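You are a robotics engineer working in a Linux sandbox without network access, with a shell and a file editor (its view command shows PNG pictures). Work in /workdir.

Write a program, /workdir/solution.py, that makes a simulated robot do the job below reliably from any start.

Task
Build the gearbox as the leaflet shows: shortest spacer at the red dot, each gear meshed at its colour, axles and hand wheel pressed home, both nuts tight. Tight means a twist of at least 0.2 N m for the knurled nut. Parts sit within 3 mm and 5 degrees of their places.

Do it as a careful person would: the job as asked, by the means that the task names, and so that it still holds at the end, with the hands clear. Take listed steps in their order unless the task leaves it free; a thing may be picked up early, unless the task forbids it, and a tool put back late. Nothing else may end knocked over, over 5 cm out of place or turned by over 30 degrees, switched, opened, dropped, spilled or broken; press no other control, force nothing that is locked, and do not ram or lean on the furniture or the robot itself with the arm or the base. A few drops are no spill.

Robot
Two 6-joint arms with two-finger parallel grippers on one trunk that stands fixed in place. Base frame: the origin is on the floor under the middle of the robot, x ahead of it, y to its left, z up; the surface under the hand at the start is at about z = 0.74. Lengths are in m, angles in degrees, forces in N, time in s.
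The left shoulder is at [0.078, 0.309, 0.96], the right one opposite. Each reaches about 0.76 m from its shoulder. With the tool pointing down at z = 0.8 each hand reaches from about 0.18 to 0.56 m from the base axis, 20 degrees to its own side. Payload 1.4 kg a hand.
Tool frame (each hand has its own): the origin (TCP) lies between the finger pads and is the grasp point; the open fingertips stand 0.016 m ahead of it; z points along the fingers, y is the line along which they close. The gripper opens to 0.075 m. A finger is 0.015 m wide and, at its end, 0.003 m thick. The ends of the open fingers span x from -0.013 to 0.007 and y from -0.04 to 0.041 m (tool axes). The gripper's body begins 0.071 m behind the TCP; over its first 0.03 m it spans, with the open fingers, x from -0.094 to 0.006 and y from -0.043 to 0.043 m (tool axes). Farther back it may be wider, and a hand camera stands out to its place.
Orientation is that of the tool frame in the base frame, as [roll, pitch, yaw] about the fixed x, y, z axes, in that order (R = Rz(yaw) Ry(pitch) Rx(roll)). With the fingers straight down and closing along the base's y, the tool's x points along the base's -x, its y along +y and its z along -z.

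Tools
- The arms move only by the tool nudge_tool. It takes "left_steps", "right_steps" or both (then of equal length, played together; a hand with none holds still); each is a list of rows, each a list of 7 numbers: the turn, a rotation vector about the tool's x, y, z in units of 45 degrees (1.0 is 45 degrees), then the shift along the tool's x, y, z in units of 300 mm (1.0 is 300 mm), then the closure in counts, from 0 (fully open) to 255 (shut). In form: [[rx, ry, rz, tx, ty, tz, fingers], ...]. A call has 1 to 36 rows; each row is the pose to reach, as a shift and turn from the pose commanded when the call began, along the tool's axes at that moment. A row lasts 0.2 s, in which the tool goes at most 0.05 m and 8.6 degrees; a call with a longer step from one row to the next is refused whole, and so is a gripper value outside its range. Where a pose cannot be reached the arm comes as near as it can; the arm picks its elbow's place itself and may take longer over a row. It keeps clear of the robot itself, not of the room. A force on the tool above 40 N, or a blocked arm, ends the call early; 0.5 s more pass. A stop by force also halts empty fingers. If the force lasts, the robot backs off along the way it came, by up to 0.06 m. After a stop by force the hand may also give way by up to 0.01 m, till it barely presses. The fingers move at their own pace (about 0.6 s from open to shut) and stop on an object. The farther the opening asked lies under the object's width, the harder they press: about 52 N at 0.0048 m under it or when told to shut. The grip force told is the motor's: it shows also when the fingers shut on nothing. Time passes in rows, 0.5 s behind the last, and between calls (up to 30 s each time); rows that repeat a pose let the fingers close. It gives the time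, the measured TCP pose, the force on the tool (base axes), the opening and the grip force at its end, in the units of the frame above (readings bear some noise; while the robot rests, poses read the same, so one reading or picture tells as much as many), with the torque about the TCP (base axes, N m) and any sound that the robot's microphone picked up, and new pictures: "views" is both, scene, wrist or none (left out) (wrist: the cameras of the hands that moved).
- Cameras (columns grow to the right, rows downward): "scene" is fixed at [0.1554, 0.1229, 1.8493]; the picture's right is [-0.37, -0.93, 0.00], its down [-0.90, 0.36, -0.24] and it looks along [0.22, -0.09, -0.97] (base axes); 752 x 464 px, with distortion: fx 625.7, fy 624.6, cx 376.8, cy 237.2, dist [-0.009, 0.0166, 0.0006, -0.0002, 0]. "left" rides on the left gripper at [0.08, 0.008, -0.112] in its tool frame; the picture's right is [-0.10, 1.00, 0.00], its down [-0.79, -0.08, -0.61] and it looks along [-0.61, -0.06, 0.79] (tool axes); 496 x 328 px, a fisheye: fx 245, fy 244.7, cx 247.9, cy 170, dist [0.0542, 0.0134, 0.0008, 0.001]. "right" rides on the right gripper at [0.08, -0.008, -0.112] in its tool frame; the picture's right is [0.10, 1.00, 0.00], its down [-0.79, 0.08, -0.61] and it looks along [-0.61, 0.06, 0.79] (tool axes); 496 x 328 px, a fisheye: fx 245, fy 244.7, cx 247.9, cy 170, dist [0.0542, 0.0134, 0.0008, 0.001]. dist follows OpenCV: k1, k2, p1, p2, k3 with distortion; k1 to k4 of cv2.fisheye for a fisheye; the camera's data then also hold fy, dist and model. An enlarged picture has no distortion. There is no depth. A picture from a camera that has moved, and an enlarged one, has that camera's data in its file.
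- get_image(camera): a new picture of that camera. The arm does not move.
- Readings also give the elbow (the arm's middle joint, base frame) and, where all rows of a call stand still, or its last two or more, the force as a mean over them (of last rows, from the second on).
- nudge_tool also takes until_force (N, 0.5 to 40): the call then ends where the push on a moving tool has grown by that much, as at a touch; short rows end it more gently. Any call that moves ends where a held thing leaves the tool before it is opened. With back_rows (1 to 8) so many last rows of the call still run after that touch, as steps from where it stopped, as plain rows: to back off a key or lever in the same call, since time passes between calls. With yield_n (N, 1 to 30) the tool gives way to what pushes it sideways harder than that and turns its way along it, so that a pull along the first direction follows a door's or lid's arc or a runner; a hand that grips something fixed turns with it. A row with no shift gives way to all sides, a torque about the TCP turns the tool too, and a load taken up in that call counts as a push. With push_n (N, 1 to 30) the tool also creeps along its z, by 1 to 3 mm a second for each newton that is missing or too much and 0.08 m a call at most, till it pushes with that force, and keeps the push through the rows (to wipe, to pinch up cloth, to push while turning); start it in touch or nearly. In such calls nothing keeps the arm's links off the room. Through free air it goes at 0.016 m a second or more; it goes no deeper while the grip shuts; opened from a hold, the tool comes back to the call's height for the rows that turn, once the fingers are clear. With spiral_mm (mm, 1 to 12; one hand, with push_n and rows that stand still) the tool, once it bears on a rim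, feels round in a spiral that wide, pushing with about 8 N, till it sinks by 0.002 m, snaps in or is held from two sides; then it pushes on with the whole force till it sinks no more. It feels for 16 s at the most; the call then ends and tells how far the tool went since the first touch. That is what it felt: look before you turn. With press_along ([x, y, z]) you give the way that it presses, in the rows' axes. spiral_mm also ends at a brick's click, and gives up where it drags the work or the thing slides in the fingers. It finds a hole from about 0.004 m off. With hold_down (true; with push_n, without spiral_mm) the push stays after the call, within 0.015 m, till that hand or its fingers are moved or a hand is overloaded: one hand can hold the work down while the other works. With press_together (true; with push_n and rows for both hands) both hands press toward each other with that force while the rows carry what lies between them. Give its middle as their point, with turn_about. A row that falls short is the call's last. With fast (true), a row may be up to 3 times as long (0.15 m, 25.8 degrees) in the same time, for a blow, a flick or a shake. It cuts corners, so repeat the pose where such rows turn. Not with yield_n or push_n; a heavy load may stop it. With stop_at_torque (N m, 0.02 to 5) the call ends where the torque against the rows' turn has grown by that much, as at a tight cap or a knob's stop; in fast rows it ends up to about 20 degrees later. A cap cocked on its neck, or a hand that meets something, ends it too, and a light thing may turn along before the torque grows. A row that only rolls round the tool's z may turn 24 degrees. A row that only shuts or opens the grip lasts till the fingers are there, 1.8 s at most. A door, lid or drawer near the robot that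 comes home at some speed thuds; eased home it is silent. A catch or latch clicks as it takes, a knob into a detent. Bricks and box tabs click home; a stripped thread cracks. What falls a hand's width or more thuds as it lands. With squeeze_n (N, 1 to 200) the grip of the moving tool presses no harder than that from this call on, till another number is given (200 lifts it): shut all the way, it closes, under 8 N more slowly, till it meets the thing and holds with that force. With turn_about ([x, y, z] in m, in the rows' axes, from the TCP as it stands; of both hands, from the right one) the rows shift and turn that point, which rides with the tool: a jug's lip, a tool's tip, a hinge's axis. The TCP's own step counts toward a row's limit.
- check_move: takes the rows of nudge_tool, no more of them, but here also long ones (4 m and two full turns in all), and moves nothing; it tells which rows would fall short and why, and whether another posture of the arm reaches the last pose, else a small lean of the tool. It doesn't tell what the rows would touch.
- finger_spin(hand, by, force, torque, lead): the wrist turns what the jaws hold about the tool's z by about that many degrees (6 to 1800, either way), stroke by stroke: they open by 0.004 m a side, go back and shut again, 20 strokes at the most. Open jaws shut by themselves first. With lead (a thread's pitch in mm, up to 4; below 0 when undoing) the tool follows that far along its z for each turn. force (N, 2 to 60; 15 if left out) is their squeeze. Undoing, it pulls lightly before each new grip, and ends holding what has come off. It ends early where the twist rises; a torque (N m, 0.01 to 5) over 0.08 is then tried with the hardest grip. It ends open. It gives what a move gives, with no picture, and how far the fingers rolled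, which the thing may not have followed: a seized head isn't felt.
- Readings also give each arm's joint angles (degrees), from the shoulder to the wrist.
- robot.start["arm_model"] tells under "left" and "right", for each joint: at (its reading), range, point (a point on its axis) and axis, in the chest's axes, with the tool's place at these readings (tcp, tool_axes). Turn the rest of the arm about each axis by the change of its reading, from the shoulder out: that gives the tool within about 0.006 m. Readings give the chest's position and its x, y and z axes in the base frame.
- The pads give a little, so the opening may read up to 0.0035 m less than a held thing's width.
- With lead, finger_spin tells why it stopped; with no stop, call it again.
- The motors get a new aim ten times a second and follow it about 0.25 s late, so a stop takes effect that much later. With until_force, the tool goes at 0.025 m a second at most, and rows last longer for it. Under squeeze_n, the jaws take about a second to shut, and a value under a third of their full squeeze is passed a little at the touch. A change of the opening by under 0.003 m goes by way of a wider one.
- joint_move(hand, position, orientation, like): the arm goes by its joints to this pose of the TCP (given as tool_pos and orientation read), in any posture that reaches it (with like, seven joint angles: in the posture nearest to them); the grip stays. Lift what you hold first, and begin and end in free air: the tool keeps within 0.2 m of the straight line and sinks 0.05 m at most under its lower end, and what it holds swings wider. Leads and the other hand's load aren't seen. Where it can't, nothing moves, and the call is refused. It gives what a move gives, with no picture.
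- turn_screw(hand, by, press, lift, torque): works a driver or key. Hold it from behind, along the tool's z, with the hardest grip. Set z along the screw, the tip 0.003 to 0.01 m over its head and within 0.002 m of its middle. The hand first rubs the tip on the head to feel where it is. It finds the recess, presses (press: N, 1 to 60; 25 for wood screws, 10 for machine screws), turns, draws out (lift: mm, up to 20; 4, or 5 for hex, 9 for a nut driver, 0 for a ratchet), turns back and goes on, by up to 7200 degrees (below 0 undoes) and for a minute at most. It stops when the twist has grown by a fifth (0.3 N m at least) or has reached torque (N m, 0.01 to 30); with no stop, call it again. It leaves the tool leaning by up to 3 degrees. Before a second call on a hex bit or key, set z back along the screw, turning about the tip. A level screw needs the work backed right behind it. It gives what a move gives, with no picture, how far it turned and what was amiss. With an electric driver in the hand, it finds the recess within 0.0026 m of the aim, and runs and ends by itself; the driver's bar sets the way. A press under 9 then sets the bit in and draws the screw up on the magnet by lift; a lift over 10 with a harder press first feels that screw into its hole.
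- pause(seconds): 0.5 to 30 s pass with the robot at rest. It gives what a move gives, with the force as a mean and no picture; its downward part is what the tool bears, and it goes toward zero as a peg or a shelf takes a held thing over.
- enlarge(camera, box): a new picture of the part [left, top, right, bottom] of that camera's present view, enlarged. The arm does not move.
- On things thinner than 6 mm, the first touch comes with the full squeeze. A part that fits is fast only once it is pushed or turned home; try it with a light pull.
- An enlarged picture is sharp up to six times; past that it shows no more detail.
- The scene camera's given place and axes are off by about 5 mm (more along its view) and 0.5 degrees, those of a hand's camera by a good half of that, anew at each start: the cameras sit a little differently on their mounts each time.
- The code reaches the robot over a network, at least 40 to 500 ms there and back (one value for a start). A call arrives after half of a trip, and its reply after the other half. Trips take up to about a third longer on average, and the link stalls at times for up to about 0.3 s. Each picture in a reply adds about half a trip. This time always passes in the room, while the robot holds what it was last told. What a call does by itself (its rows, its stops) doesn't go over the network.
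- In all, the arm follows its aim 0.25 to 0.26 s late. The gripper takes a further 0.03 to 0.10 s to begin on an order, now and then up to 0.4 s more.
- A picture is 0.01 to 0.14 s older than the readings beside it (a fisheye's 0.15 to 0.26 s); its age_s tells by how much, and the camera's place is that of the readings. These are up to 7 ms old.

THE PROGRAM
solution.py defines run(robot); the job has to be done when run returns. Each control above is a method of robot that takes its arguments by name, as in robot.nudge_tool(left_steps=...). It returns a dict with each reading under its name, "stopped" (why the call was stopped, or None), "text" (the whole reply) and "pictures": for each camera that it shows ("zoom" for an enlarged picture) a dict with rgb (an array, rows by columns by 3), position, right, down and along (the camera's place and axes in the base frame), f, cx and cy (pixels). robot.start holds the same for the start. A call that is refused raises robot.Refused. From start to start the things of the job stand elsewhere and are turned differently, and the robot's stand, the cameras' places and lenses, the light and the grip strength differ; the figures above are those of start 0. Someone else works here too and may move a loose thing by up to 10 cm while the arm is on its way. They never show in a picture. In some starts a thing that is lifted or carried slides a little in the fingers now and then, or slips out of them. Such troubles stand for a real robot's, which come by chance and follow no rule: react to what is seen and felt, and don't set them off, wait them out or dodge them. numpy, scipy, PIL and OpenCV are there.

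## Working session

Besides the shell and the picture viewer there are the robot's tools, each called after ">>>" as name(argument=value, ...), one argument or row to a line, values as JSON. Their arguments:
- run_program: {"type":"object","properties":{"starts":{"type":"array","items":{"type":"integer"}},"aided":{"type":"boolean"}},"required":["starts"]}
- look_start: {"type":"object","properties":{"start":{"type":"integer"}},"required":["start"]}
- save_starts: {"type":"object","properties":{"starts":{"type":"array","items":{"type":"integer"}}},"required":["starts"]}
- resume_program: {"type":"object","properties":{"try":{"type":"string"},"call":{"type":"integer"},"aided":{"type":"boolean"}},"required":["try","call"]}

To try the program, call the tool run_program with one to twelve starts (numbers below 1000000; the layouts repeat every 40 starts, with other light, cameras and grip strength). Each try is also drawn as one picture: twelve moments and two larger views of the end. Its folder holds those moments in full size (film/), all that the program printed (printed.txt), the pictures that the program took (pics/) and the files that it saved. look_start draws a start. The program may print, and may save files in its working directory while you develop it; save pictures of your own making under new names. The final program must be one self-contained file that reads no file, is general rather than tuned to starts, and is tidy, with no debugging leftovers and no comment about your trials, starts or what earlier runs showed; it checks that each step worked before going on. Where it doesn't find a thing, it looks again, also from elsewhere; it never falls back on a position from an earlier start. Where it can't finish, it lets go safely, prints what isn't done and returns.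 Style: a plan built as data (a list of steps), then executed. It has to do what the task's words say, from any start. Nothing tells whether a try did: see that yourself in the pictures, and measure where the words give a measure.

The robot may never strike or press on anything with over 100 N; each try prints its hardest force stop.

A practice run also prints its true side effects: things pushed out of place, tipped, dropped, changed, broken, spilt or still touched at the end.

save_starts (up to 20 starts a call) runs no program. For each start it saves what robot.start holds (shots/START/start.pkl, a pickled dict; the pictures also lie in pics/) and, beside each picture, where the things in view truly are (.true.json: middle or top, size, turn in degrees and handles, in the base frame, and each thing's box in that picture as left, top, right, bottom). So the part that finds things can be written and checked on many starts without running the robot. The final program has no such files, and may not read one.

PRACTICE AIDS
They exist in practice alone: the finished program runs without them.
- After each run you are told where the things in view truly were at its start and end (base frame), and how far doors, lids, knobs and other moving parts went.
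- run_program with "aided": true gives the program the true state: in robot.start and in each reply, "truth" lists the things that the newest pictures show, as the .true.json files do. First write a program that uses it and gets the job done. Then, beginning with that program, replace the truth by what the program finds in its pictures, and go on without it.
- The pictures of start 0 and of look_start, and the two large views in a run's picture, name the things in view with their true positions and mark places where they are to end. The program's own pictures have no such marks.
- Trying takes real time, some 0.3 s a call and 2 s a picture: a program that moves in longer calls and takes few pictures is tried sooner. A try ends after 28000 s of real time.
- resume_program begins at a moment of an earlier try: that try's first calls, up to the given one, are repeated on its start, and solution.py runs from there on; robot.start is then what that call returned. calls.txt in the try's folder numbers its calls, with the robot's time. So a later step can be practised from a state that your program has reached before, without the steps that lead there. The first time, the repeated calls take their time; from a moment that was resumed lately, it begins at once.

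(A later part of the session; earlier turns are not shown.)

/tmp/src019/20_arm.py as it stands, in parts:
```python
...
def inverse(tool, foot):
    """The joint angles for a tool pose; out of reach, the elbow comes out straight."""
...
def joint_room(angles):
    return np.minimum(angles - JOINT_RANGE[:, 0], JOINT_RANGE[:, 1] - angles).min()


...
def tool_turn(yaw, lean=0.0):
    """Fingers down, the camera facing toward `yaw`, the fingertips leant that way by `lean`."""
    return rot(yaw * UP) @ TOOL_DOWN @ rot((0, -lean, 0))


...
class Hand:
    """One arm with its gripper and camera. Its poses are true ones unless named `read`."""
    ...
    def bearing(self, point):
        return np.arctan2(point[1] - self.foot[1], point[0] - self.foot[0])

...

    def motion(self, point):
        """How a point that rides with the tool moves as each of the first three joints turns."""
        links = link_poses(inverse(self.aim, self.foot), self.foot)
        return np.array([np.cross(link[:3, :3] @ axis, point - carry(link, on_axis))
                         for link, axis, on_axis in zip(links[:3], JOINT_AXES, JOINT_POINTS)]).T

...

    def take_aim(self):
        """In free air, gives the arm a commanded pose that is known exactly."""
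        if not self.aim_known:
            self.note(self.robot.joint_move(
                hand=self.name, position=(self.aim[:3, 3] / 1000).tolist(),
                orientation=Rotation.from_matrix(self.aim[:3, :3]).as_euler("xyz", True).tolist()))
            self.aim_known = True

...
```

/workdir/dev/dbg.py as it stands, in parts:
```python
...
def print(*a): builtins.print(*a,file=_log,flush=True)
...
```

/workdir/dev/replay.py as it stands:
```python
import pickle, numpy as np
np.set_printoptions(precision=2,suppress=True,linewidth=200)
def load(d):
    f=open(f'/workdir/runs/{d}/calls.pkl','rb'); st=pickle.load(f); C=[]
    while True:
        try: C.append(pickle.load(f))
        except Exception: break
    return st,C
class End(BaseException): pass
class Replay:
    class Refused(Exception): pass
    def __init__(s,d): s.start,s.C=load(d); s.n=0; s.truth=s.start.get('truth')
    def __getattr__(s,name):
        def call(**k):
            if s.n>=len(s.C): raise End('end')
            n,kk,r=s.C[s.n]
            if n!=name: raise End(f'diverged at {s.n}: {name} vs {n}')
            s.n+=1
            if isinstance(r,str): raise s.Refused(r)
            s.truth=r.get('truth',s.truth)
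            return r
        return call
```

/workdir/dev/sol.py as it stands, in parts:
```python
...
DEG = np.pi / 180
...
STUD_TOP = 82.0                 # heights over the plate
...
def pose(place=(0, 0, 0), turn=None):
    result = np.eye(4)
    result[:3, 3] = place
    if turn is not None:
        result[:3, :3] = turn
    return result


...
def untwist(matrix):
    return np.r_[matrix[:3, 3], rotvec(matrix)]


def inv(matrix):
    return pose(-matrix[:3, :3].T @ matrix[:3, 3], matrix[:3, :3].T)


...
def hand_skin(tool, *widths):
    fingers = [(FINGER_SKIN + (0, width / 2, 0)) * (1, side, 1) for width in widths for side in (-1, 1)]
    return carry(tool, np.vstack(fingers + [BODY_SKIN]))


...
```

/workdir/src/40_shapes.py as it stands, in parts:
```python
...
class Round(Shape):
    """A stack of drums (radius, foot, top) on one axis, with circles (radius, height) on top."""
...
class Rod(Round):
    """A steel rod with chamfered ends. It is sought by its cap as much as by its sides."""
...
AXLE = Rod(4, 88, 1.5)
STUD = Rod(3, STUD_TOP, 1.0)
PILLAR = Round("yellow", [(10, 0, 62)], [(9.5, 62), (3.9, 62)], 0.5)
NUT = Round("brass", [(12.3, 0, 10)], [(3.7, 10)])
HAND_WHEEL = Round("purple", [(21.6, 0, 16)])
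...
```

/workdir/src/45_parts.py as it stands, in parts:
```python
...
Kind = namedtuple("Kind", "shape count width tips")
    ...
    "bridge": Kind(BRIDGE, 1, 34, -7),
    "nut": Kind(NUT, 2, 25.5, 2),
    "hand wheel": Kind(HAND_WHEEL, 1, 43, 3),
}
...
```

```bash
cd /workdir && cat src/75_hands.py src/80_mount.py; for f in build.py rec.py st.py dbg.py x_lib.py x_t.py x_all.py x_survey.py mv.py tl.py cases.py; do echo "#### $f"; cat dev/$f; done
```

```text
# ---------------------------------------------------------------- measuring from near by

LEVEL = np.eye(3)[:2]


def refine(picture, shape, at, start, spread, solids):
    for reaches in ((1.2, 0.8), (0.5, 0.35, 0.35)):
        if isinstance(shape, Gear):
            start = shape.phased(picture, start, solids)
            at = at @ upright(0, 0, 0, yaw_of(inv(at) @ start))
        found = fit([picture], shape, at, spread, reaches, solids, start, trust=0.2)
        start = found.pose
    return found


def locate(picture, shape, at, ways, spread, solids):
    """Fits a shape that may lie off this pose by as much as one or two vectors, either way."""
    step = max(0.5, norm(ways).max() / 25)
    shifts = grid(*[span(reach, step) for reach in norm(ways)]) @ unit(np.array(ways))
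    scores = shift_scores([picture], shape, at, shifts, 3 if isinstance(shape, Gear) else step + 0.1, solids)
    fits = []
    while len(fits) < 3 and all(found.support < 0.88 for found in fits):
        best = shifts[scores.argmax()]
        scores[norm(shifts - best) < 2] = -1
        fits.append(refine(picture, shape, at, pose(best) @ at, spread, solids))
    return max(fits, key=lambda found: found.support)


def viewpoint(hand, tool, points, bench):
    """A pose near this one from which the points and enough of the base plate's edges show."""
    solids, edges = bench.solids(hand.holds, *BASE.solids), BASE.fixed_edges
    sights = np.vstack([points, carry(bench.base, edges.points)])
    kinds = np.array([abs(edges.outward[:, 0]), edges.outward[:, 1], -edges.outward[:, 1]]) > 0.7
    best = (-np.inf, tool)
    for side, ahead in sorted(itertools.product(span(80, 10), (0, -25, 25)), key=norm):
        place = pose(side * tool[:3, 1] + ahead * np.cross(tool[:3, 1], UP)) @ tool
        if hand.room(place) < 2 * DEG:
            continue
        camera = place @ hand.mount
        pixels = lens_pixels(hand.lens, carry(inv(camera), sights))
        load = [(place @ hand.grip, solid) for solid in hand.holds.shape.solids] if hand.holds else []
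        seen = ((pixels > (60, 25)) & (pixels < (436, 300))).all(1) & ~hidden(
            camera[:3, 3], sights, solids + load + hand_solids(place, hand.width))
        merit = 2 * seen[:len(points)].mean() + np.minimum((kinds & seen[len(points):]).sum(1), 16).mean() / 16
        if merit > best[0] + 0.05:
            best = merit, place
        if merit == 3:
            break
    return best[1]


def see_base(hand, bench):
    picture = hand.look(carry(bench.base, grid(span(128, 16), span(43, 21.5), (0,))))
    level = upright(*bench.base[:2, 3], TABLE + PLATE, yaw_of(bench.base))
    found = fit([picture], BASE, level, (5, 5, 2, 0.3 * DEG, 0.3 * DEG, 3 * DEG),
                (4, 2.5, 1.5, 0.8, 0.5), bench.solids(*BASE.solids))
    if found.support < 0.5:
        raise Trouble("the base plate is not where it was")
    bench.move_base(found.pose)


def see_loose(hand, part, bench, reach):
    """Finds a part that stands on the bench within `reach` of where it was seen last."""
    picture = hand.look(carry(part.pose, part.shape.corners), 6 + 1.5 * reach)
    at = upright(*part.pose[:2, 3], part.floor, yaw_of(part.pose))
    spread = (reach, reach, 1, 0.004, 0.004, 0.1 * (part.shape is BRIDGE))
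    found = locate(picture, part.shape, at, reach * LEVEL, spread, bench.solids(part))
    if found.support < 0.4:
        raise Trouble(f"the {part.name} is not where it was")
    part.pose = found.pose


def see_grip(hand, bench):
    """Finds how the part sits in the fingers."""
    part = hand.holds
    picture = hand.look(carry(hand.tool @ hand.grip, part.shape.corners), 16)
    spread = (2, 2, 3, 0.02, 0.02, 0.02 * (part.shape is BRIDGE))
    fits = []
    for tilt in np.array([0, -3, 3, -6, 6, -10, 10]) * DEG:
        at = turned(part.pose, tilt * picture.tool[:3, 1], carry(picture.tool, PAD))
        fits.append(locate(picture, part.shape, at, [12 * UP, 2 * picture.tool[:3, 1]], spread,
                           bench.solids(part)))
        if fits[-1].support > 0.75:
            break
    found = max(fits, key=lambda found: found.support)
    if found.support < 0.4:
        raise Trouble(f"the {part.name} has slid in the fingers")
    hand.grip, part.pose = inv(picture.tool) @ found.pose, found.pose


def see_rod_top(hand, shape, at, solids):
    """How far the top of an axle or stud lies from where the base plate's pose puts it."""
    top = shape.height * UP
    picture = hand.look(carry(at, [top]))
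    found = locate(picture, shape, at, 3 * LEVEL, (1.5, 1.5, 0.1, 0.01, 0.01, 0), solids)
    return (carry(found.pose, top) - carry(at, top)) * (1, 1, 0) if found.support > 0.55 else None


def see_seated(hand, part, step, bench):
    """Finds how high over its seat a mounted part stands, and how it is turned."""
    top = part.shape.corners[::3] * (0.6, 0.6, 0) + (part.shape.height + 1) * UP
    hand.move(viewpoint(hand, hand.tool, carry(part.pose, top), bench))
    see_base(hand, bench)
    picture = hand.look(carry(part.pose, part.shape.corners), 20)
    found = locate(picture, part.shape, part.pose, [14 * UP], (0.4, 0.4, 9, 0.01, 0.01, 0),
                   bench.solids(part))
    part.pose, part.seat = found.pose, inv(bench.base) @ found.pose
    return part.seat[2, 3] - step.level if found.support > 0.4 else np.inf


# ---------------------------------------------------------------- picking and mounting

def check_width(hand):
    if abs(hand.width + 1.3 - hand.holds.kind.width) > 3:
        raise Trouble(f"the {hand.holds.name} is not in the fingers")


def pick(route, bench):
    hand, part, kind = route.hand, route.part, route.part.kind

    def hold():
        yaws = grip_yaws(part, part.pose)
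        return holding_pose(kind, part.pose, yaws[np.abs(wrap(yaws - route.pick_yaw)).argmin()], route.lean)

    over = part.shape.height - kind.tips
    travel(hand, raised(hold(), over + 20), bench, opening=kind.width + 20)
    see_loose(hand, part, bench, 14)
    hand.move(raised(hold(), over + 5), hold(), step=4, opening=kind.width + 2 * GAP)
    for _ in range(3):
        see_loose(hand, part, bench, 4)
        miss = hold()[:3, 3] - hand.tool[:3, 3]
        if norm(miss) < 2.2:
            break
        hand.send([pose(0.7 * miss) @ hand.aim])
    hand.fingers(0)
    hand.holds, hand.grip = part, inv(hand.tool) @ part.pose
    hand.grip[1, 3] = 0
    check_width(hand)
    hand.move(raised(hold(), 30), step=6)
    check_width(hand)


class Mounting:
    """Brings the part in a hand to its seat. Heights are counted from the seat."""

    def __init__(self, route, step, bench):
        self.route, self.step, self.bench = route, step, bench
        self.hand, self.part = route.hand, route.part
        self.entry = step.entry - step.level
        self.bores = grid(STUD_X if self.part.shape is BRIDGE else (0,), (0,), (0,))
        self.lag = np.zeros(3)          # how far a sinking tool stays beside its commanded place
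        self.twist_lag = 0.0
        self.sway = np.zeros(3)         # how far the rod's top stands off its place

    @property
    def seat(self):
        """The pose that the part is to end in, turned as the hand will bring it."""
        step, base = self.step, self.bench.base
        yaw = yaw_of(tool_turn(self.route.place_yaw, self.route.lean) @ self.hand.grip[:3, :3]) - yaw_of(base)
        if self.part.shape is BRIDGE:
            yaw = 0
        elif step.action == "mesh":
            driver = self.bench.mounted(PLAN[PLAN.index(step) - 1])
            meshed = -(PINION_TEETH.count * yaw_of(driver.seat) + np.pi) / WHEEL_TEETH.count
            yaw += wrap(meshed - yaw, 2 * np.pi / WHEEL_TEETH.count)
        return pose(self.sway) @ base @ upright(step.x, 0, step.level, yaw)

    @property
    def offset(self):
        """The part's pose as seen from its seat."""
        return inv(self.seat) @ self.hand.tool @ self.hand.grip

    @property
    def height(self):
        return carry(self.offset, self.bores)[:, 2].max()

    @property
    def astray(self):
        return norm((carry(self.offset, self.bores) - self.bores)[:, :2]).max()

    def tool_at(self, height, turn=0.0):
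        return pose(-self.lag) @ self.seat @ upright(0, 0, height, turn - self.twist_lag) @ inv(self.hand.grip)

    def go(self, *heights, step=2.0):
        self.hand.move(*map(self.tool_at, heights), step=step)
        check_width(self.hand)

    def rods(self):
        """The axle or studs that the part goes onto: shape, pose, and all other solids."""
        step, bench = self.step, self.bench
        if step.entry == AXLE_TOP:
            axle = bench.mounted(PLAN[AXLE_X.index(step.x)])
            yield AXLE, bench.base @ upright(step.x, 0, AXLE_TOP - AXLE.height), bench.solids(axle)
        for x in set(STUD_X) & set(self.bores[:, 0] + step.x):
            yield STUD, bench.base @ upright(x, 0, 0), bench.solids(*BASE.solids)

    def approach(self):
        """Carries the part over its seat, by way of a place from which the seat shows."""
        hand, bench, step = self.hand, self.bench, self.step
        height = (STUD_TOP + 14 if step.entry else 14) - step.level
        marks = np.vstack([bore + 6 * radial(np.arange(6)) for bore in self.bores])
        marks = carry(bench.base, marks + (step.x, 0, step.entry + 1))
        travel(hand, viewpoint(hand, self.tool_at(height), marks, bench) if step.entry
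               else self.tool_at(height), bench)
        check_width(hand)
        see_grip(hand, bench)
        see_base(hand, bench)
        sways = [sway for sway in (see_rod_top(hand, *rod) for rod in self.rods()) if sway is not None]
        self.sway = np.mean(sways or np.zeros((1, 3)), 0)
        self.go(height, step=8)

    def enter(self):
        """Sets the part onto its rod or into its hole; where it strands, it lifts and aims anew."""
        for attempt in range(12):
            if attempt % 2 == 0:
                self.approach()
            self.go(self.entry + 4)
            self.lag += 0.5 * self.seat[:3, :3] @ (self.offset[:3, 3] * (1, 1, 0))
            self.twist_lag += 0.5 * yaw_of(self.offset)
            self.go(self.entry - 7)
            if self.height < self.entry - 3.3 and self.astray < 3.5:
                return
            self.go(self.entry + 14, step=4)
        raise Trouble(f"the {self.part.name} does not go on")

    def sink(self, to):
        while self.height > to + 3:
            height = max(self.height - 16, to - 1)
            self.go(height, step=3)
            if self.height > height + 5:
                return False
        return True

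    def press(self):
        hand = self.hand
        hand.heard = []
        for beyond in range(8, 27, 3):
            self.go(-beyond)
            if hand.heard or hand.force[2] > 28:
                break

    def let_go(self):
        hand, part = self.hand, self.part
        height, clear = self.height, STUD_TOP - self.step.level - part.kind.tips
        self.go(height, step=5)
        away = self.tool_at(max(clear, height + part.shape.height - part.kind.tips) + 12)
        part.seat = inv(self.bench.base) @ pose(-self.sway) @ self.seat
        self.bench.move_base(self.bench.base)
        hand.fingers(part.kind.width + 5)
        hand.holds = None
        hand.move(away, step=8)

    def run(self):
        self.enter()
        if self.step.action == "press":
            self.press()
        else:
            self.sink(self.route.drop)
        self.let_go()
        return see_seated(self.hand, self.part, self.step, self.bench)


#### build.py
import glob,sys
src=''.join(open(f).read() for f in sorted(glob.glob('/workdir/src/*.py'))).rstrip('\n')+'\n'
open('/workdir/dev/sol.py','w').write(src)
if len(sys.argv)>1:
    if sys.argv[1]=='final': open('/workdir/solution.py','w').write(src)
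    else: open('/workdir/solution.py','w').write(src+'\n\n'+''.join(open('/workdir/dev/'+f).read() for f in sys.argv[1:]))
#### rec.py
import pickle, time
class Recorder:
    def __init__(s,robot):
        s.robot=robot; s.start=robot.start; s.Refused=robot.Refused; s.f=open('calls.pkl','wb'); s.n=0; s.truth=robot.start.get('truth')
        pickle.dump(robot.start,s.f)
    def __getattr__(s,name):
        def call(**k):
            s.n+=1
            try: r=getattr(s.robot,name)(**k)
            except s.Refused as e:
                pickle.dump((name,k,str(e)),s.f); s.f.flush(); raise
            pickle.dump((name,k,r),s.f); s.f.flush(); s.truth=r.get('truth',s.truth); return r
        return call
#### st.py
import pickle,numpy as np
np.set_printoptions(precision=2,suppress=True,linewidth=200)
def load_state(n,G,robot=None):
    st=pickle.load(open(f'/workdir/state/{n}.pkl','rb'))
    class R: start=st['start']
    hands=[G['Hand'](R,'left'),G['Hand'](R,'right')]; cal=G['Calibration'](hands)
    cal.state=st['state'].copy(); cal.mean=st['state'].copy(); cal.covariance=st['cov']
    pics=[]
    for h,e,w in zip(hands,st['errors'],st['white']): h.error=e; h.white=w; h.robot=robot
    for name,lens,read,width in st['pics']:
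        h=hands[name=='right']; h.read=read; h.width=width; pics.append(G['Picture'](lens,h))
    for h,a,r in zip(hands,st['aims'],st['reads']): h.aim=a; h.read=r
    return hands,cal,pics,st['start'].get('truth')
def load_bench(n,G,cal):
    trays,fx,parts,bare=pickle.load(open(f'/workdir/state/b{n}.pkl','rb'))
    b=G['Bench'](cal.base); b.trays=trays; b.fixtures=[(at,G['Solid'](c)) for at,c in fx]; b.parts=[G['Part'](*p) for p in parts]; b.bare=bare
    return b
#### dbg.py
import sys; sys.path.insert(0,'/workdir/dev')
import viz, builtins, traceback
from PIL import Image as _I
_n=[0]; _log=open('log.txt','w')
def print(*a): builtins.print(*a,file=_log,flush=True)
def SN(shape): return next((k for k,v in KINDS.items() if v.shape is shape),None) or next((k for k,v in globals().items() if v is shape),'?')
def show(p,shape,f,solids):
    im=viz.overlay(globals(),p,[(shape,f.pose,solids)],25,gain=1.4); im=cv2.resize(im,(500,500),interpolation=cv2.INTER_AREA)
    cv2.putText(im,f'{_n[0]} c{p.hand.robot.n} {f.support:.2f}',(3,22),0,.8,(255,0,255),2); _I.fromarray(im).save(f'v{_n[0]:03d}.jpg',quality=88); _n[0]+=1
def P6(m): t=untwist(m); return np.r_[t[:3],t[3:]/DEG]
def F(v): return '['+' '.join('%.1f'%x for x in np.ravel(v))+']'
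_loc=open('locate.pkl','wb'); _locate=locate
def locate(p,shape,at,ways,spread,solids):
    f=_locate(p,shape,at,ways,spread,solids); who=sys._getframe(1).f_code.co_name
    near=[(a,s.corners) for a,s in solids if norm(a[:2,3]-at[:2,3])<200]
    pickle.dump((_n[0],who,p.hand.robot.n,p.hand.name,p.hand.error,p.hand.white,p.read,p.width,SN(shape),at,ways,spread,near,f.pose,f.support),_loc); _loc.flush()
    print(f'   v{_n[0]} {who} {SN(shape)} {f.support:.2f}',F(f.pose[:3,3]-at[:3,3]),F(rotvec(f.pose@inv(at))/DEG)); show(p,shape,f,solids); return f
_fit=fit
def fit(pictures,shape,at,spread,reaches,solids=(),*a,**k):
    f=_fit(pictures,shape,at,spread,reaches,solids,*a,**k)
    if sys._getframe(1).f_code.co_name=='see_base':
        print(f'   v{_n[0]} base {f.support:.2f}',F(f.pose[:3,3]-at[:3,3]),F(rotvec(f.pose@inv(at))/DEG)); show(pictures[0],shape,f,solids)
    return f
def TR(robot,name,near):
    c=[t for t in robot.truth or [] if name in t['name']]
    if not c: return None
    t=min(c,key=lambda t:norm(1000*np.array(t['centre'][:2])-near[:2,3])); return 'T'+str([round(1000*v) for v in t['centre'][:2]+t['foot_top_z']]+[t['tilt'],t['yaw']])
def extra(r): return [l for l in r['text'].split('\n') if not l.startswith(('left_','right_','chest','time','left j','right j'))]
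NM={'12 mm spacer':'shortest spacer','24 mm spacer':'short spacer','36 mm spacer':'long spacer','48 mm spacer':'longest spacer'}
def TP(robot,part): return TR(robot,NM.get(part.name,part.name.replace(' gear',' gearbox gear')),part.pose)
def OFF(s): return F(rot(-s.hand.bearing(s.seat[:3,3])*UP)@s.seat[:3,:3]@s.offset[:3,3])+(F(rotvec(s.offset)/DEG) if s.part.shape is BRIDGE else '')
_go=Mounting.go
def go(s,*h,**k):
    try: _go(s,*h,**k)
    finally: print(f'  c{s.hand.robot.n} go',F(h),'off',OFF(s),'F',F(s.hand.force),s.hand.reply['stopped'] or '',*extra(s.hand.reply))
Mounting.go=go
def checkpoint(robot,hands,b,i):
    pickle.dump(([(h.aim,h.read,h.opening,h.width,h.aim_known,h.grip,b.parts.index(h.holds) if h.holds else None) for h in hands],b.base,[(p.name,p.pose,p.seat,p.floor) for p in b.parts],robot.n),open(f'ck{i}.pkl','wb')); print('== ck',i,'call',robot.n)
def restore(d,i,hands,b):
    H,b.base,P,hands[0].robot.n=pickle.load(open(f'/workdir/runs/{d}/ck{i}.pkl','rb')); b.parts=[]
    for n,at,seat,fl in P: b.parts.append(Part(n,at)); b.parts[-1].seat=seat; b.parts[-1].floor=fl
    for h,v in zip(hands,H): h.aim,h.read,h.opening,h.width,h.aim_known,h.grip,k=v; h.holds=None if k is None else b.parts[k]
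#### x_lib.py
def dev_pick(robot,hands,b,step):
    r=min((r for p in b.parts if p.name==step.part and p.seat is None for r in direct_routes(hands,p,step,b)),key=lambda r:r.cost)
    print(step.part,r.hand.name,'cost %.1f lean %.0f yaws %.0f %.0f drop %d'%(r.cost,r.lean/DEG,r.pick_yaw/DEG,r.place_yaw/DEG,r.drop))
    for o in hands:
        if o is not r.hand and norm(o.tool[:3,3]-home(o)[:3,3])>20: travel(o,home(o),b)
    pick(r,b); print(' width',r.hand.width); return r
def snap(h,pts,m=10):
    p=h.look(pts,m); _I.fromarray(p.lens['rgb']).save(f'v{_n[0]:03d}.jpg'); _n[0]+=1
def run(robot):
  robot=Recorder(robot); robot.n=97
  hands,cal,pics,truth=load_state(0,globals(),robot); b=load_bench(0,globals(),cal)
  restore(*FROM,hands,b)
  try: test(robot,hands,b)
  except Exception: print(traceback.format_exc())
#### x_t.py
FROM=('019_start0',14)
def test(robot,hands,b):
    step=PLAN[14]; r=dev_pick(robot,hands,b,step)
    print(' RESULT %.1f'%Mounting(r,step,b).run(),TP(robot,r.part)); checkpoint(robot,hands,b,15)
    r.part.seat=upright(0,0,62); b.move_base(b.base)
    step=PLAN[16]; r=dev_pick(robot,hands,b,step); m=Mounting(r,step,b); h=r.hand
    m.enter(); m.go(3); m.go(-3); m.go(m.height-2); print(TP(robot,r.part))
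    for i in range(6):
        h.note(robot.finger_spin(hand=h.name,by=360 if i<1 else 1080,lead=1,torque=.3)); print(h.reply['time'],extra(h.reply),OFF(m),h.width,h.reply[h.name+'_moment'])
        r.part.seat=upright(step.x,0,step.level); h.holds=None; see_base(h,b); p=h.look(carry(r.part.pose,NUT.corners),20); locate(p,NUT,r.part.pose,[14*UP],(.4,.4,9,.01,.01,0),b.solids(r.part)); print(TP(robot,r.part),TR(robot,'base',b.base))
        if h.reply['stopped']: break
    h.aim=h.read; h.aim_known=False; h.opening=h.width; h.move(raised(h.tool,40)); h.take_aim()
    step=PLAN[17]; r=dev_pick(robot,hands,b,step)
    print(' RESULT %.1f'%Mounting(r,step,b).run(),TP(robot,r.part))
#### x_all.py
FROM=None
def dev_pick(robot,hands,b,step):
    r=min((r for p in b.parts if p.name==step.part and p.seat is None for r in direct_routes(hands,p,step,b)),key=lambda r:r.cost)
    print(step.part,r.hand.name,'cost %.1f lean %.0f yaws %.0f %.0f drop %d'%(r.cost,r.lean/DEG,r.pick_yaw/DEG,r.place_yaw/DEG,r.drop))
    for o in hands:
        if o is not r.hand and norm(o.tool[:3,3]-home(o)[:3,3])>20: travel(o,home(o),b)
    pick(r,b); print(' width',r.hand.width); return r
def run(robot):
  robot=Recorder(robot); robot.n=97
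  hands,cal,pics,truth=load_state(0,globals(),robot); b=load_bench(0,globals(),cal)
  for p in b.parts:
    if p.name=='bridge' and np.sin(yaw_of(p.pose))>0: p.pose=p.pose@upright(0,0,0,np.pi)
  if FROM: restore(*FROM,hands,b)
  try:
    for i in range(FROM[1] if FROM else 0,15):
        step=PLAN[i]; r=dev_pick(robot,hands,b,step)
        print(' RESULT %.1f'%Mounting(r,step,b).run(),TP(robot,r.part)); checkpoint(robot,hands,b,i+1)
  except Exception: print(traceback.format_exc())
#### x_survey.py
def run(robot):
    if not hasattr(type(robot),'Refused') or type(robot).__name__!='Replay': robot=Recorder(robot)
    np.set_printoptions(precision=2,suppress=True,linewidth=200)
    hands=[Hand(robot,'left'),Hand(robot,'right')]; cal=Calibration(hands)
    for h in hands: swing(h,home(h))
    pics=[]; out=[]
    for h in hands:
        pics+=calibrate(h,cal); ok=0
        for b,o,l in SURVEY:
            swing(h,post(h,b,o,970,0,l)); pics.append(h.look())
            if ok<2: ok+=measure_fingers(h,cal)
        swing(h,home(h)); out.append(ok)
    for p in pics: p.place()
    print(out,len(cal.pending),np.array([norm(m(cal.state)) for _,m in cal.pending]).round(1),cal.state[-3:]/(1,1,DEG))
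    for h in hands: h.robot=None
    cal.settle()
    for p in pics: p.keys={}
    pickle.dump((hands,cal,pics),open('survey.pkl','wb')) if 0 else None
    return hands,cal,pics
#### mv.py
import sys,glob; sys.path.insert(0,'/workdir/dev')
import viz,numpy as np
from PIL import Image
d=glob.glob(f'/workdir/runs/{sys.argv[1]}*' if '_' not in sys.argv[1] else f'/workdir/runs/{sys.argv[1]}')[0]; fs=sorted(glob.glob(d+'/v*.jpg'))
if len(sys.argv)>2:
    ix=[]
    for a in sys.argv[2:]:
        a=a.split('-'); ix+=range(int(a[0]),int(a[-1])+1)
    fs=[fs[i] for i in ix if i<len(fs)]
viz.grid([np.array(Image.open(f)) for f in fs],min(len(fs),5 if len(fs)>8 else 4),size=300 if len(fs)>8 else 380)
#### tl.py
import sys; sys.path.insert(0,'/workdir/dev')
from replay import load
st,C=load(sys.argv[1]); o=sum(1 for _ in open(f'/workdir/runs/{sys.argv[1]}/calls.txt'))-len(C); seen=set()
for i,(n,k,r) in enumerate(C):
    if isinstance(r,str): continue
    for t in r.get('truth',[]):
        if any(a in t['name'] for a in sys.argv[2:]):
            s=(t['name'],*[round(1000*v) for v in t['centre'][:2]+t['foot_top_z']],t['tilt'],t['yaw'])
            if s not in seen: seen.add(s); print(i+1+o,n,*s)
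#### cases.py
import sys,pickle,glob; sys.path.insert(0,'/workdir/dev')
import sol
from sol import *
import viz
from replay import load
def cases(run):
    d=glob.glob(f'/workdir/runs/{run}*' if '_' not in run else f'/workdir/runs/{run}')[0]; st,C=load(d.split('/')[-1]); o=sum(1 for _ in open(d+'/calls.txt'))-len(C)
    if 'arm_model' not in st or o: st=pickle.load(open(f'/workdir/shots/{int(d.split("start")[1])%40}/start.pkl','rb'))
    class R: start=st
    f=open(d+'/locate.pkl','rb'); out={}
    while True:
        try: n,who,c,hn,err,white,read,width,sn,at,ways,spread,near,fp,sup=pickle.load(f)
        except EOFError: break
        h=Hand(R,hn); h.error,h.white,h.read,h.width=err,white,read,width
        lens=C[c-1-o][2]['pictures']; lens=lens.get('zoom') or lens[hn]; h.read_mount=inv(read)@camera_pose(lens)
        out[n]=dict(n=n,who=who,p=Picture(lens,h),name=sn,shape=KINDS[sn].shape if sn in KINDS else getattr(sol,sn,None),at=at,ways=ways,spread=spread,near=near,pose=fp,sup=sup,C=C,c=c-1-o)
    return out
def solids(c): return [(a,Solid(s)) for a,s in c['near']]
def F(v): return '['+' '.join('%.1f'%x for x in np.ravel(v))+']'
def ov(c,shape,at,gain=1.3,crop=30): return viz.overlay(vars(sol),c['p'],[(shape,at,solids(c))],crop,gain=gain)
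```

```bash
cd /workdir && ls runs/022_start0 | head -80 | tr '\n' ' '; tail -30 runs/022_start0/log.txt | cut -c1-330; tail -12 runs/022_start0/calls.txt | cut -c1-300
```

```text
calls.pkl calls.txt ck15.pkl film film.png locate.pkl log.txt pics printed.txt solution.py v000.jpg v001.jpg v002.jpg v003.jpg v004.jpg v005.jpg v006.jpg v007.jpg v008.jpg v009.jpg v010.jpg v011.jpg v012.jpg v013.jpg v014.jpg v015.jpg v016.jpg v017.jpg v018.jpg v019.jpg v020.jpg v021.jpg v022.jpg v023.jpg v024.jpg v025.jpg v026.jpg v027.jpg v028.jpg v029.jpg v030.jpg v031.jpg v032.jpg v033.jpg v034.jpg v035.jpg v036.jpg v037.jpg   c535 go [3.0] off [-2.3 -0.5 8.5] F [1.9 2.2 12.5] 
  c536 go [-3.0] off [-2.6 0.5 7.6] F [1.6 1.2 19.3] 
  c537 go [5.6] off [-2.0 -0.4 9.4] F [-2.5 -5.0 2.9] 
T[317, 73, 836, 849, 0, 75.0]
890.4 ['fingers rolled: 249.0', 'strokes: 8', 'stopped: the arm has no room for the strokes'] [-0.0 2.7 17.4] 25.2 [-0.01, 0.02, 0.0]
   v32 base 0.98 [-0.0 -0.7 0.2] [0.2 0.1 -0.1]
   v33 test nut 0.70 [-0.5 0.3 9.1] [-0.3 -0.3 -0.0]
T[317, 73, 835, 848, 0, -171.0] T[424, 61, 740, 844, 0, 174.0]
hand wheel right cost 0.7 lean 10 yaws 340 50 drop 0
   v34 see_loose hand wheel 0.82 [3.2 -1.2 -0.3] [-0.1 -0.1 -0.0]
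   v35 see_loose hand wheel 0.79 [0.1 0.4 -0.2] [-0.1 -0.0 -0.0]
   v36 see_loose hand wheel 0.76 [-0.0 -0.0 -0.4] [-0.1 -0.1 -0.0]
   v37 see_loose hand wheel 0.76 [0.1 -0.0 -0.4] [-0.1 -0.1 -0.0]
Traceback (most recent call last):
  File "solution.py", line 1671, in run
    try: test(robot,hands,b)
         ~~~~^^^^^^^^^^^^^^^
  File "solution.py", line 1685, in test
    step=PLAN[17]; r=dev_pick(robot,hands,b,step)
                     ~~~~~~~~^^^^^^^^^^^^^^^^^^^^
  File "solution.py", line 1664, in dev_pick
    pick(r,b); print(' width',r.hand.width); return r
    ~~~~^^^^^
  File "solution.py", line 1462, in pick
    check_width(hand)
    ~~~~~~~~~~~^^^^^^
  File "solution.py", line 1439, in check_width
    raise Trouble(f"the {hand.holds.name} is not in the fingers")
<run_path>.Trouble: the hand wheel is not in the fingers

541 892.4 s nudge_tool
542 893.1 s joint_move
543 901.0 s nudge_tool
544 901.1 s enlarge
545 903.3 s nudge_tool
546 903.4 s enlarge
547 904.3 s nudge_tool
548 904.4 s enlarge
549 905.3 s nudge_tool
550 905.4 s enlarge
551 906.3 s nudge_tool
552 907.3 s nudge_tool
```

```bash
cd /workdir && python3 dev/mv.py 022 33-36 && cat > /tmp/q.py <<'E'
import sys; sys.path.insert(0,'/workdir/dev')
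from replay import load
st,C=load('022_start0')
for n,k,r in C[-10:]:
    if n=='nudge_tool': print(n,[[round(x,4) for x in row] for row in k['right_steps'][-1:]]); print(r['text'][:900] if r is C[-2][2] else (r['right_tool_pos'],r['right_joint angles'],r['right_ft_force']))
E
python3 /tmp/q.py
```

```text
nudge_tool [[0.0241, -0.2787, -0.7285, -1.0311, -1.0725, 0.2141, 40.8]]
([0.259, -0.351, 0.7937], [-16.4, 2.3, 0.0, 149.0, 17.4, 88.2, 2.5], [0.9, 0.1, 0.2])
nudge_tool [[0.0, 0.0003, 0.0, 0.0131, -0.005, 0.111, 78.2]]
([0.2624, -0.3513, 0.7744], [-16.2, 7.7, 0.0, 149.7, 11.3, 88.2, 2.6], [0.3, -0.2, 1.7])
nudge_tool [[0.0, 0.0, 0.0, 0.0075, -0.0009, 0.0325, 78.2]]
([0.2623, -0.3513, 0.7743], [-16.2, 7.7, 0.0, 149.7, 11.3, 88.2, 2.6], [-0.5, -0.5, 0.2])
nudge_tool [[0.0, 0.0, 0.0, 0.0073, -0.0009, 0.0327, 78.2]]
([0.2623, -0.3513, 0.7743], [-16.2, 7.7, 0.0, 149.7, 11.3, 88.2, 2.6], [-0.8, 0.3, 0.6])
nudge_tool [[0.0, 0.0, 0.0, 0.0072, -0.0009, 0.0327, 78.2]]
time: 906.3
left_tool_pos: [0.2454, 0.4276, 0.9941]
left_orientation: [-178.5, -3.1, -177.8]
left_ft_force: [0.3, -0.1, -0.3]
left_moment: [-0.01, 0.02, 0.02]
left_grip_width: 0.039
left_grasp_force: 0.1
left_joint angles: [-29.4, 1.3, 0.0, 100.8, 81.4, 90.0, -27.1]
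left_elbow: [0.082, 0.313, 1.224]
right_tool_pos: [0.2622, -0.3513, 0.7743]
right_orientation: [177.7, 11.2, 161.1]
right_ft_force: [0.2, -0.1, 1.1]
right_moment: [-0.01, 0.02, 0.02]
right_grip_width: 0.0517
right_grasp_force: 0.0
right_joint angles: [-16.2, 7.7, 0.0, 149.7, 11.3, 88.2, 2.6]
right_elbow: [0.113, -0.315, 1.2218]
right hand out of reach, approached as far as the arm can: row 1 (row 1: the arm would meet the robot's body; short by 0.011 m and 0.0 degrees)
right joints allow a turn about the tool's z of: [90.0, 0.0]
chest position: [0.0, 0.0002, 0.96]
chest axes: [[1.0, 0.0, 0.0], [0.0, 1.0, 0.0], [0.0, 0.0, 1.0]
nudge_tool [[0.0, 0.0, 0.0, 0.0, 0.0, 0.0, 255.0]]
([0.2621, -0.3512, 0.7743], [-16.2, 7.5, 0.0, 150.0, 11.0, 88.2, 2.5], [-1.6, 0.1, 0.9])
```

View /tmp/a.png

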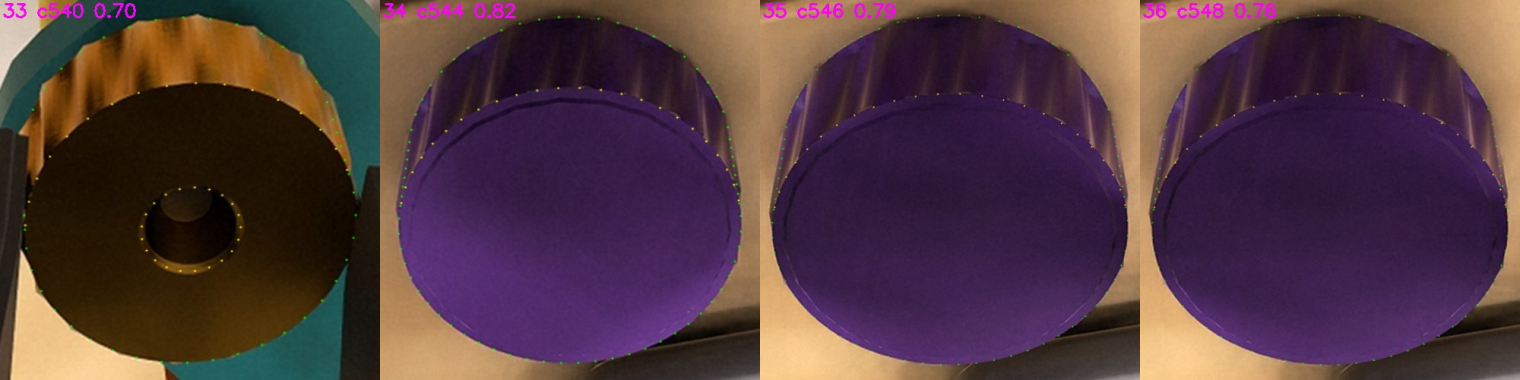

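```bash
cd /workdir && ls runs/022_start0/film; python3 -c "
from PIL import Image
import glob
fs=sorted(glob.glob('runs/022_start0/film/*'))
for f in fs: print(f,Image.open(f).size)
"
```

```text
00_652s.png
01_687s.png
02_687s.png
03_725s.png
04_725s.png
05_765s.png
06_765s.png
07_806s.png
08_806s.png
09_890s.png
10_890s.png
11_907s.png
runs/022_start0/film/00_652s.png (640, 400)
runs/022_start0/film/01_687s.png (640, 400)
runs/022_start0/film/02_687s.png (640, 400)
runs/022_start0/film/03_725s.png (640, 400)
runs/022_start0/film/04_725s.png (640, 400)
runs/022_start0/film/05_765s.png (640, 400)
runs/022_start0/film/06_765s.png (640, 400)
runs/022_start0/film/07_806s.png (640, 400)
runs/022_start0/film/08_806s.png (640, 400)
runs/022_start0/film/09_890s.png (640, 400)
runs/022_start0/film/10_890s.png (640, 400)
runs/022_start0/film/11_907s.png (640, 400)
```

View /workdir/runs/022_start0/film.png

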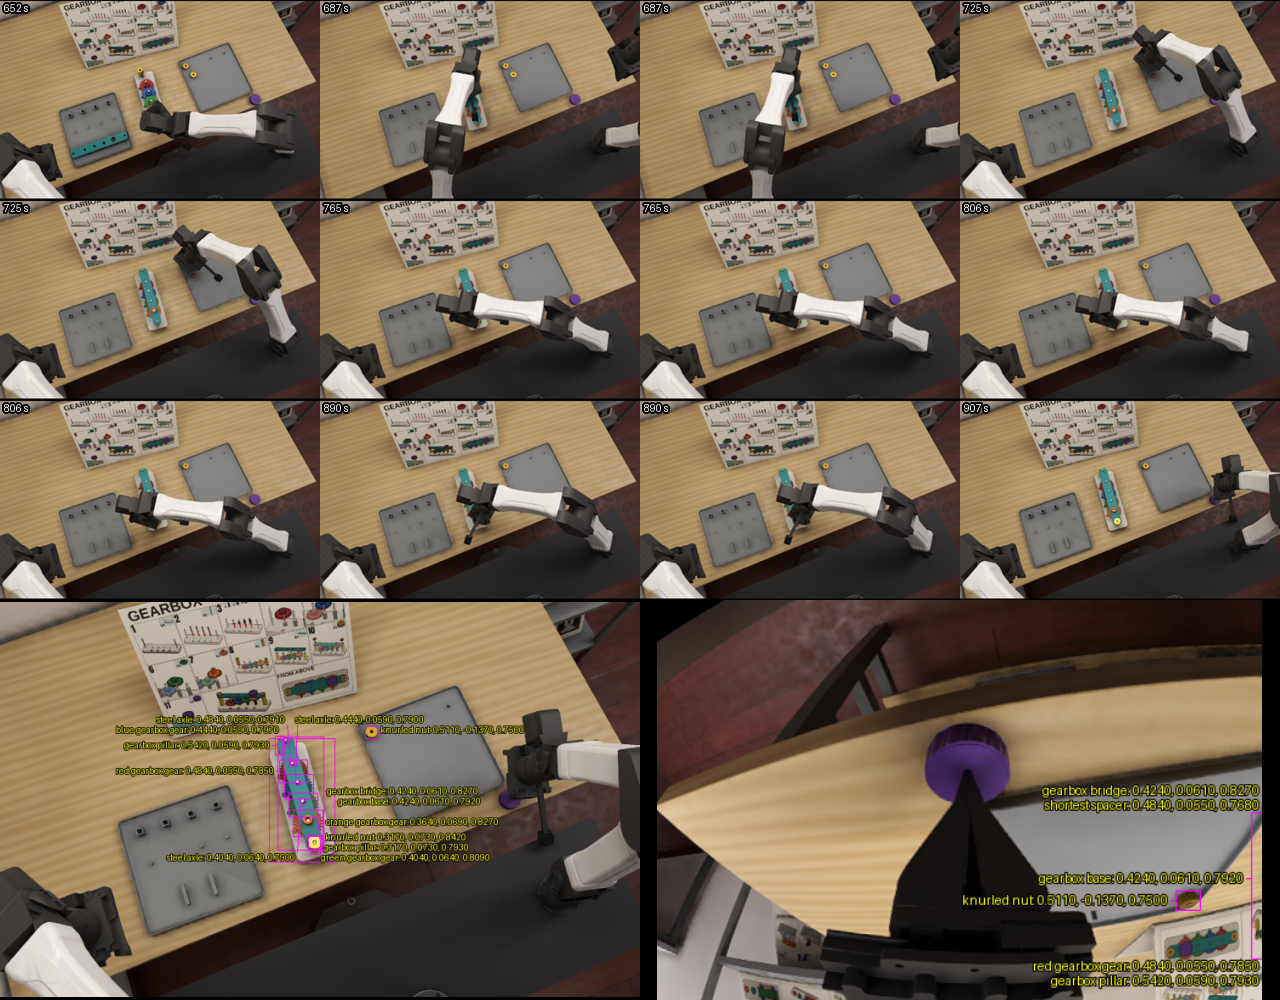

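```bash
cd /workdir && python3 - <<'E'
import re
def sub(f,a,b):
    s=open(f).read(); assert a in s,(f,a); open(f,'w').write(s.replace(a,b))
sub('src/40_shapes.py','NUT = Round("brass", [(12.3, 0, 10)], [(3.7, 10)])','NUT = Round("brass", [(12.35, 3, 13)], [(3.9, 13)])')
sub('src/40_shapes.py','STUD = Rod(3, STUD_TOP, 1.0)','STUD = Rod(3, STUD_TOP, 1.1)')
sub('src/45_parts.py','Kind(NUT, 2, 25.5, 2)','Kind(NUT, 2, 26, 3)')
sub('src/45_parts.py','Kind(HAND_WHEEL, 1, 43, 3)','Kind(HAND_WHEEL, 1, 44, 3)')
s=open('src/20_arm.py').read()
i=s.index('    def motion(self'); j=s.index('    def take_aim')
open('src/20_arm.py','w').write(s[:i]+s[j:])
E
cat > dev/x_probe.py <<'E'
def run(robot):
    h=Hand(robot,'right'); out=[]
    def chk(read):
        s=untwist(inv(h.aim)@read)
        return robot.check_move(right_steps=[np.r_[s[3:]/(45*DEG),s[:3]/300,0].tolist()])
    r=chk(pose((262,-351,760),tool_turn(-20*DEG,10*DEG))); print({k:v for k,v in r.items() if k!='pictures'})
    r=chk(pose((362,-351,860),tool_turn(-20*DEG,10*DEG))); print(r['text'])
    rng=np.random.default_rng(0)
    while len(out)<260:
        x,y,z,yaw,lean=rng.uniform((190,-560,750,-115,-10),(330,200,880,115,50))
        p=pose((x,y,z),tool_turn(h.bearing((x,y))+yaw*DEG,lean*DEG))
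        if joint_room(inverse(p,h.foot))<2*DEG: continue
        out.append((p,chk(p)['text']))
    import pickle; pickle.dump(out,open('probe.pkl','wb'))
E
python3 dev/build.py x_probe.py
```

```text
(no output)
```

>>> run_program(
  starts=[0],
  aided=true,
)

```text
start 0: the program ran to its end; ended at 21 s after 262 calls; force stops 0; side effects: none; picture: runs/023_start0/film.png
truly, at the start (base frame, m): gearbox base middle [0.424, 0.061, 0.792], turned 174.0 degrees; shortest spacer middle [0.383, 0.295, 0.75], turned 178.0 degrees; red gearbox gear middle [0.346, -0.237, 0.755], turned -90.0 degrees; short spacer middle [0.314, 0.5, 0.752], turned 44.0 degrees; blue gearbox gear middle [0.377, -0.406, 0.751], turned 102.0 degrees; long spacer middle [0.41, 0.215, 0.762], turned -141.0 degrees; green gearbox gear middle [0.346, -0.157, 0.755], turned -90.0 degrees; longest spacer middle [0.454, 0.383, 0.768], turned 7.0 degrees; orange gearbox gear middle [0.421, -0.232, 0.761], turned -90.0 degrees; gearbox pillar middle [0.62, -0.204, 0.771], turned 31.0 degrees; gearbox pillar middle [0.565, -0.028, 0.771], turned -160.0 degrees; gearbox bridge middle [0.329, 0.322, 0.759], turned -92.0 degrees; steel axle middle [0.487, 0.396, 0.788], turned -92.0 degrees; steel axle middle [0.485, 0.342, 0.788], turned -92.0 degrees; steel axle middle [0.483, 0.287, 0.788], turned -92.0 degrees; steel axle middle [0.481, 0.232, 0.788], turned -92.0 degrees
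truly, at the end (base frame, m): gearbox base middle [0.424, 0.061, 0.792], turned 174.0 degrees; shortest spacer middle [0.383, 0.295, 0.75], turned 178.0 degrees; red gearbox gear middle [0.346, -0.237, 0.755], turned -90.0 degrees; short spacer middle [0.314, 0.5, 0.752], turned 44.0 degrees; blue gearbox gear middle [0.377, -0.406, 0.751], turned 102.0 degrees; long spacer middle [0.41, 0.215, 0.762], turned -141.0 degrees; green gearbox gear middle [0.346, -0.157, 0.755], turned -90.0 degrees; longest spacer middle [0.454, 0.383, 0.768], turned 7.0 degrees; orange gearbox gear middle [0.421, -0.232, 0.761], turned -90.0 degrees; gearbox pillar middle [0.62, -0.204, 0.771], turned 31.0 degrees; gearbox pillar middle [0.565, -0.028, 0.771], turned -160.0 degrees; gearbox bridge middle [0.329, 0.322, 0.759], turned -92.0 degrees; steel axle middle [0.487, 0.396, 0.788], turned -92.0 degrees; steel axle middle [0.485, 0.342, 0.788], turned -92.0 degrees; steel axle middle [0.483, 0.287, 0.788], turned -92.0 degrees; steel axle middle [0.481, 0.232, 0.788], turned -92.0 degrees
es; no clear posture reaches the last pose from here; it does with the tool turned by [-6.0, 14.0, -2.0] degrees about the base axes)", 'truth': [{'name': 'gearbox base', 'centre': [0.424, 0.061, 0.792], 'size': [0.25, 0.08, 0.104], 'yaw': 174.0, 'tilt': 0, 'foot_top_z': [0.74, 0.844]}, {'name': 'shortest spacer', 'centre': [0.383, 0.295, 0.75], 'size': [0.014, 0.014, 0.012], 'yaw': 178.0, 'tilt': 0, 'foot_top_z': [0.744, 0.756]}, {'name': 'red gearbox gear', 'centre': [0.346, -0.237, 0.755], 'size': [0.059, 0.059, 0.022], 'yaw': -90.0, 'tilt': 0, 'foot_top_z': [0.744, 0.766]}, {'name': 'short spacer', 'centre': [0.314, 0.5, 0.752], 'size': [0.014, 0.014, 0.024], 'yaw': 44.0, 'tilt': 0, 'foot_top_z':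 [0.74, 0.764]}, {'name': 'blue gearbox gear', 'centre': [0.377, -0.406, 0.751], 'size': [0.059, 0.059, 0.022], 'yaw': 102.0, 'tilt': 0, 'foot_top_z': [0.74, 0.762]}, {'name': 'long spacer', 'centre': [0.41, 0.215, 0.762], 'size': [0.014, 0.014, 0.036], 'yaw': -141.0, 'tilt': 0, 'foot_top_z': [0.744, 0.78]}, {'name': 'green gearbox gear', 'centre': [0.346, -0.157, 0.755], 'size': [0.059, 0.059, 0.022], 'yaw': -90.0, 'tilt': 0, 'foot_top_z': [0.744, 0.766]}, {'name': 'longest spacer', 'centre': [0.454, 0.383, 0.768], 'size': [0.014, 0.014, 0.048], 'yaw': 7.0, 'tilt': 0, 'foot_top_z': [0.744, 0.792]}, {'name': 'orange gearbox gear', 'centre': [0.421, -0.232, 0.761], 'size': [0.059, 0.059, 0.034], 'yaw': -90.0, 'tilt': 0, 'foot_top_z': [0.744, 0.778]}, {'name': 'gearbox pillar', 'centre': [0.62, -0.204, 0.771], 'size': [0.02, 0.02, 0.062], 'yaw': 31.0, 'tilt': 0, 'foot_top_z': [0.74, 0.802]}, {'name': 'gearbox pillar', 'centre': [0.565, -0.028, 0.771], 'size': [0.02, 0.02, 0.062], 'yaw': -160.0, 'tilt': 0, 'foot_top_z': [0.74, 0.802]}, {'name': 'gearbox bridge', 'centre': [0.329, 0.322, 0.759], 'size': [0.236, 0.034, 0.006], 'yaw': -92.0, 'tilt': 0, 'foot_top_z': [0.756, 0.762]}, {'name': 'steel axle', 'centre': [0.487, 0.396, 0.788], 'size': [0.008, 0.008, 0.088], 'yaw': -92.0, 'tilt': 0, 'foot_top_z': [0.744, 0.832]}, {'name': 'steel axle', 'centre': [0.485, 0.342, 0.788], 'size': [0.008, 0.008, 0.088], 'yaw': -92.0, 'tilt': 0, 'foot_top_z': [0.744, 0.832]}, {'name': 'steel axle', 'centre': [0.483, 0.287, 0.788], 'size': [0.008, 0.008, 0.088], 'yaw': -92.0, 'tilt': 0, 'foot_top_z': [0.744, 0.832]}, {'name': 'steel axle', 'centre': [0.481, 0.232, 0.788], 'size': [0.008, 0.008, 0.088], 'yaw': -92.0, 'tilt': 0, 'foot_top_z': [0.744, 0.832]}]}
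every row is in reach
```

```bash
cd /workdir && head -c 700 runs/023_start0/printed.txt; echo; cat > /tmp/q.py <<'E'
import sys,pickle,re,collections; sys.path.insert(0,'/workdir/dev')
from sol import *
D=pickle.load(open('/workdir/runs/023_start0/probe.pkl','rb'))
print(collections.Counter(re.sub(r'[-\d.]+','#',t)[:110] for _,t in D))
bad=np.array(['body' in t for _,t in D])
S=[hand_skin(p,75) for p,_ in D]
res=[]
for X in range(120,230,3):
  for Z in range(800,960,5):
    hit=np.array([((s[:,0]<X)&(s[:,2]<Z)).any() for s in S]); res.append(((hit!=bad).sum(),(bad&~hit).sum(),X,Z))
print(sorted(res)[:8]); print(sorted(res,key=lambda r:(r[1],r[0]))[:5])
E
python3 /tmp/q.py
```

```text
{'stopped': None, 'text': "right hand would fall short: row 1 (row 1: the arm would meet the robot's body; short by 0.012 m and 1.0 degrees; no clear posture reaches the last pose from here; it does with the tool turned by [-6.0, 14.0, -2.0] degrees about the base axes)", 'right hand would fall short': "row 1 (row 1: the arm would meet the robot's body; short by 0.012 m and 1.0 degrees; no clear posture reaches the last pose from here; it does with the tool turned by [-6.0, 14.0, -2.0] degrees about the base axes)", 'truth': [{'name': 'gearbox base', 'centre': [0.424, 0.061, 0.792], 'size': [0.25, 0.08, 0.104], 'yaw': 174.0, 'tilt': 0, 'foot_top_z': [0.74, 0.844]}, {'name': 'shortest spacer'
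Counter({'every row is in reach': 197, "right hand would fall short: row # (row #: the arm would meet the robot's body; short by # m and # degrees; no": 62, "right hand would fall short: row # (row #: the arm would meet the robot's body; short by # m and # degrees; an": 1})
[(np.int64(12), np.int64(3), 162, 860), (np.int64(13), np.int64(4), 159, 860), (np.int64(13), np.int64(6), 162, 855), (np.int64(15), np.int64(4), 165, 855), (np.int64(15), np.int64(8), 156, 860), (np.int64(15), np.int64(9), 159, 855), (np.int64(15), np.int64(9), 162, 850), (np.int64(16), np.int64(4), 159, 865)]
[(np.int64(53), np.int64(0), 162, 915), (np.int64(56), np.int64(0), 162, 920), (np.int64(58), np.int64(0), 165, 910), (np.int64(58), np.int64(0), 171, 900), (np.int64(59), np.int64(0), 162, 925)]
```

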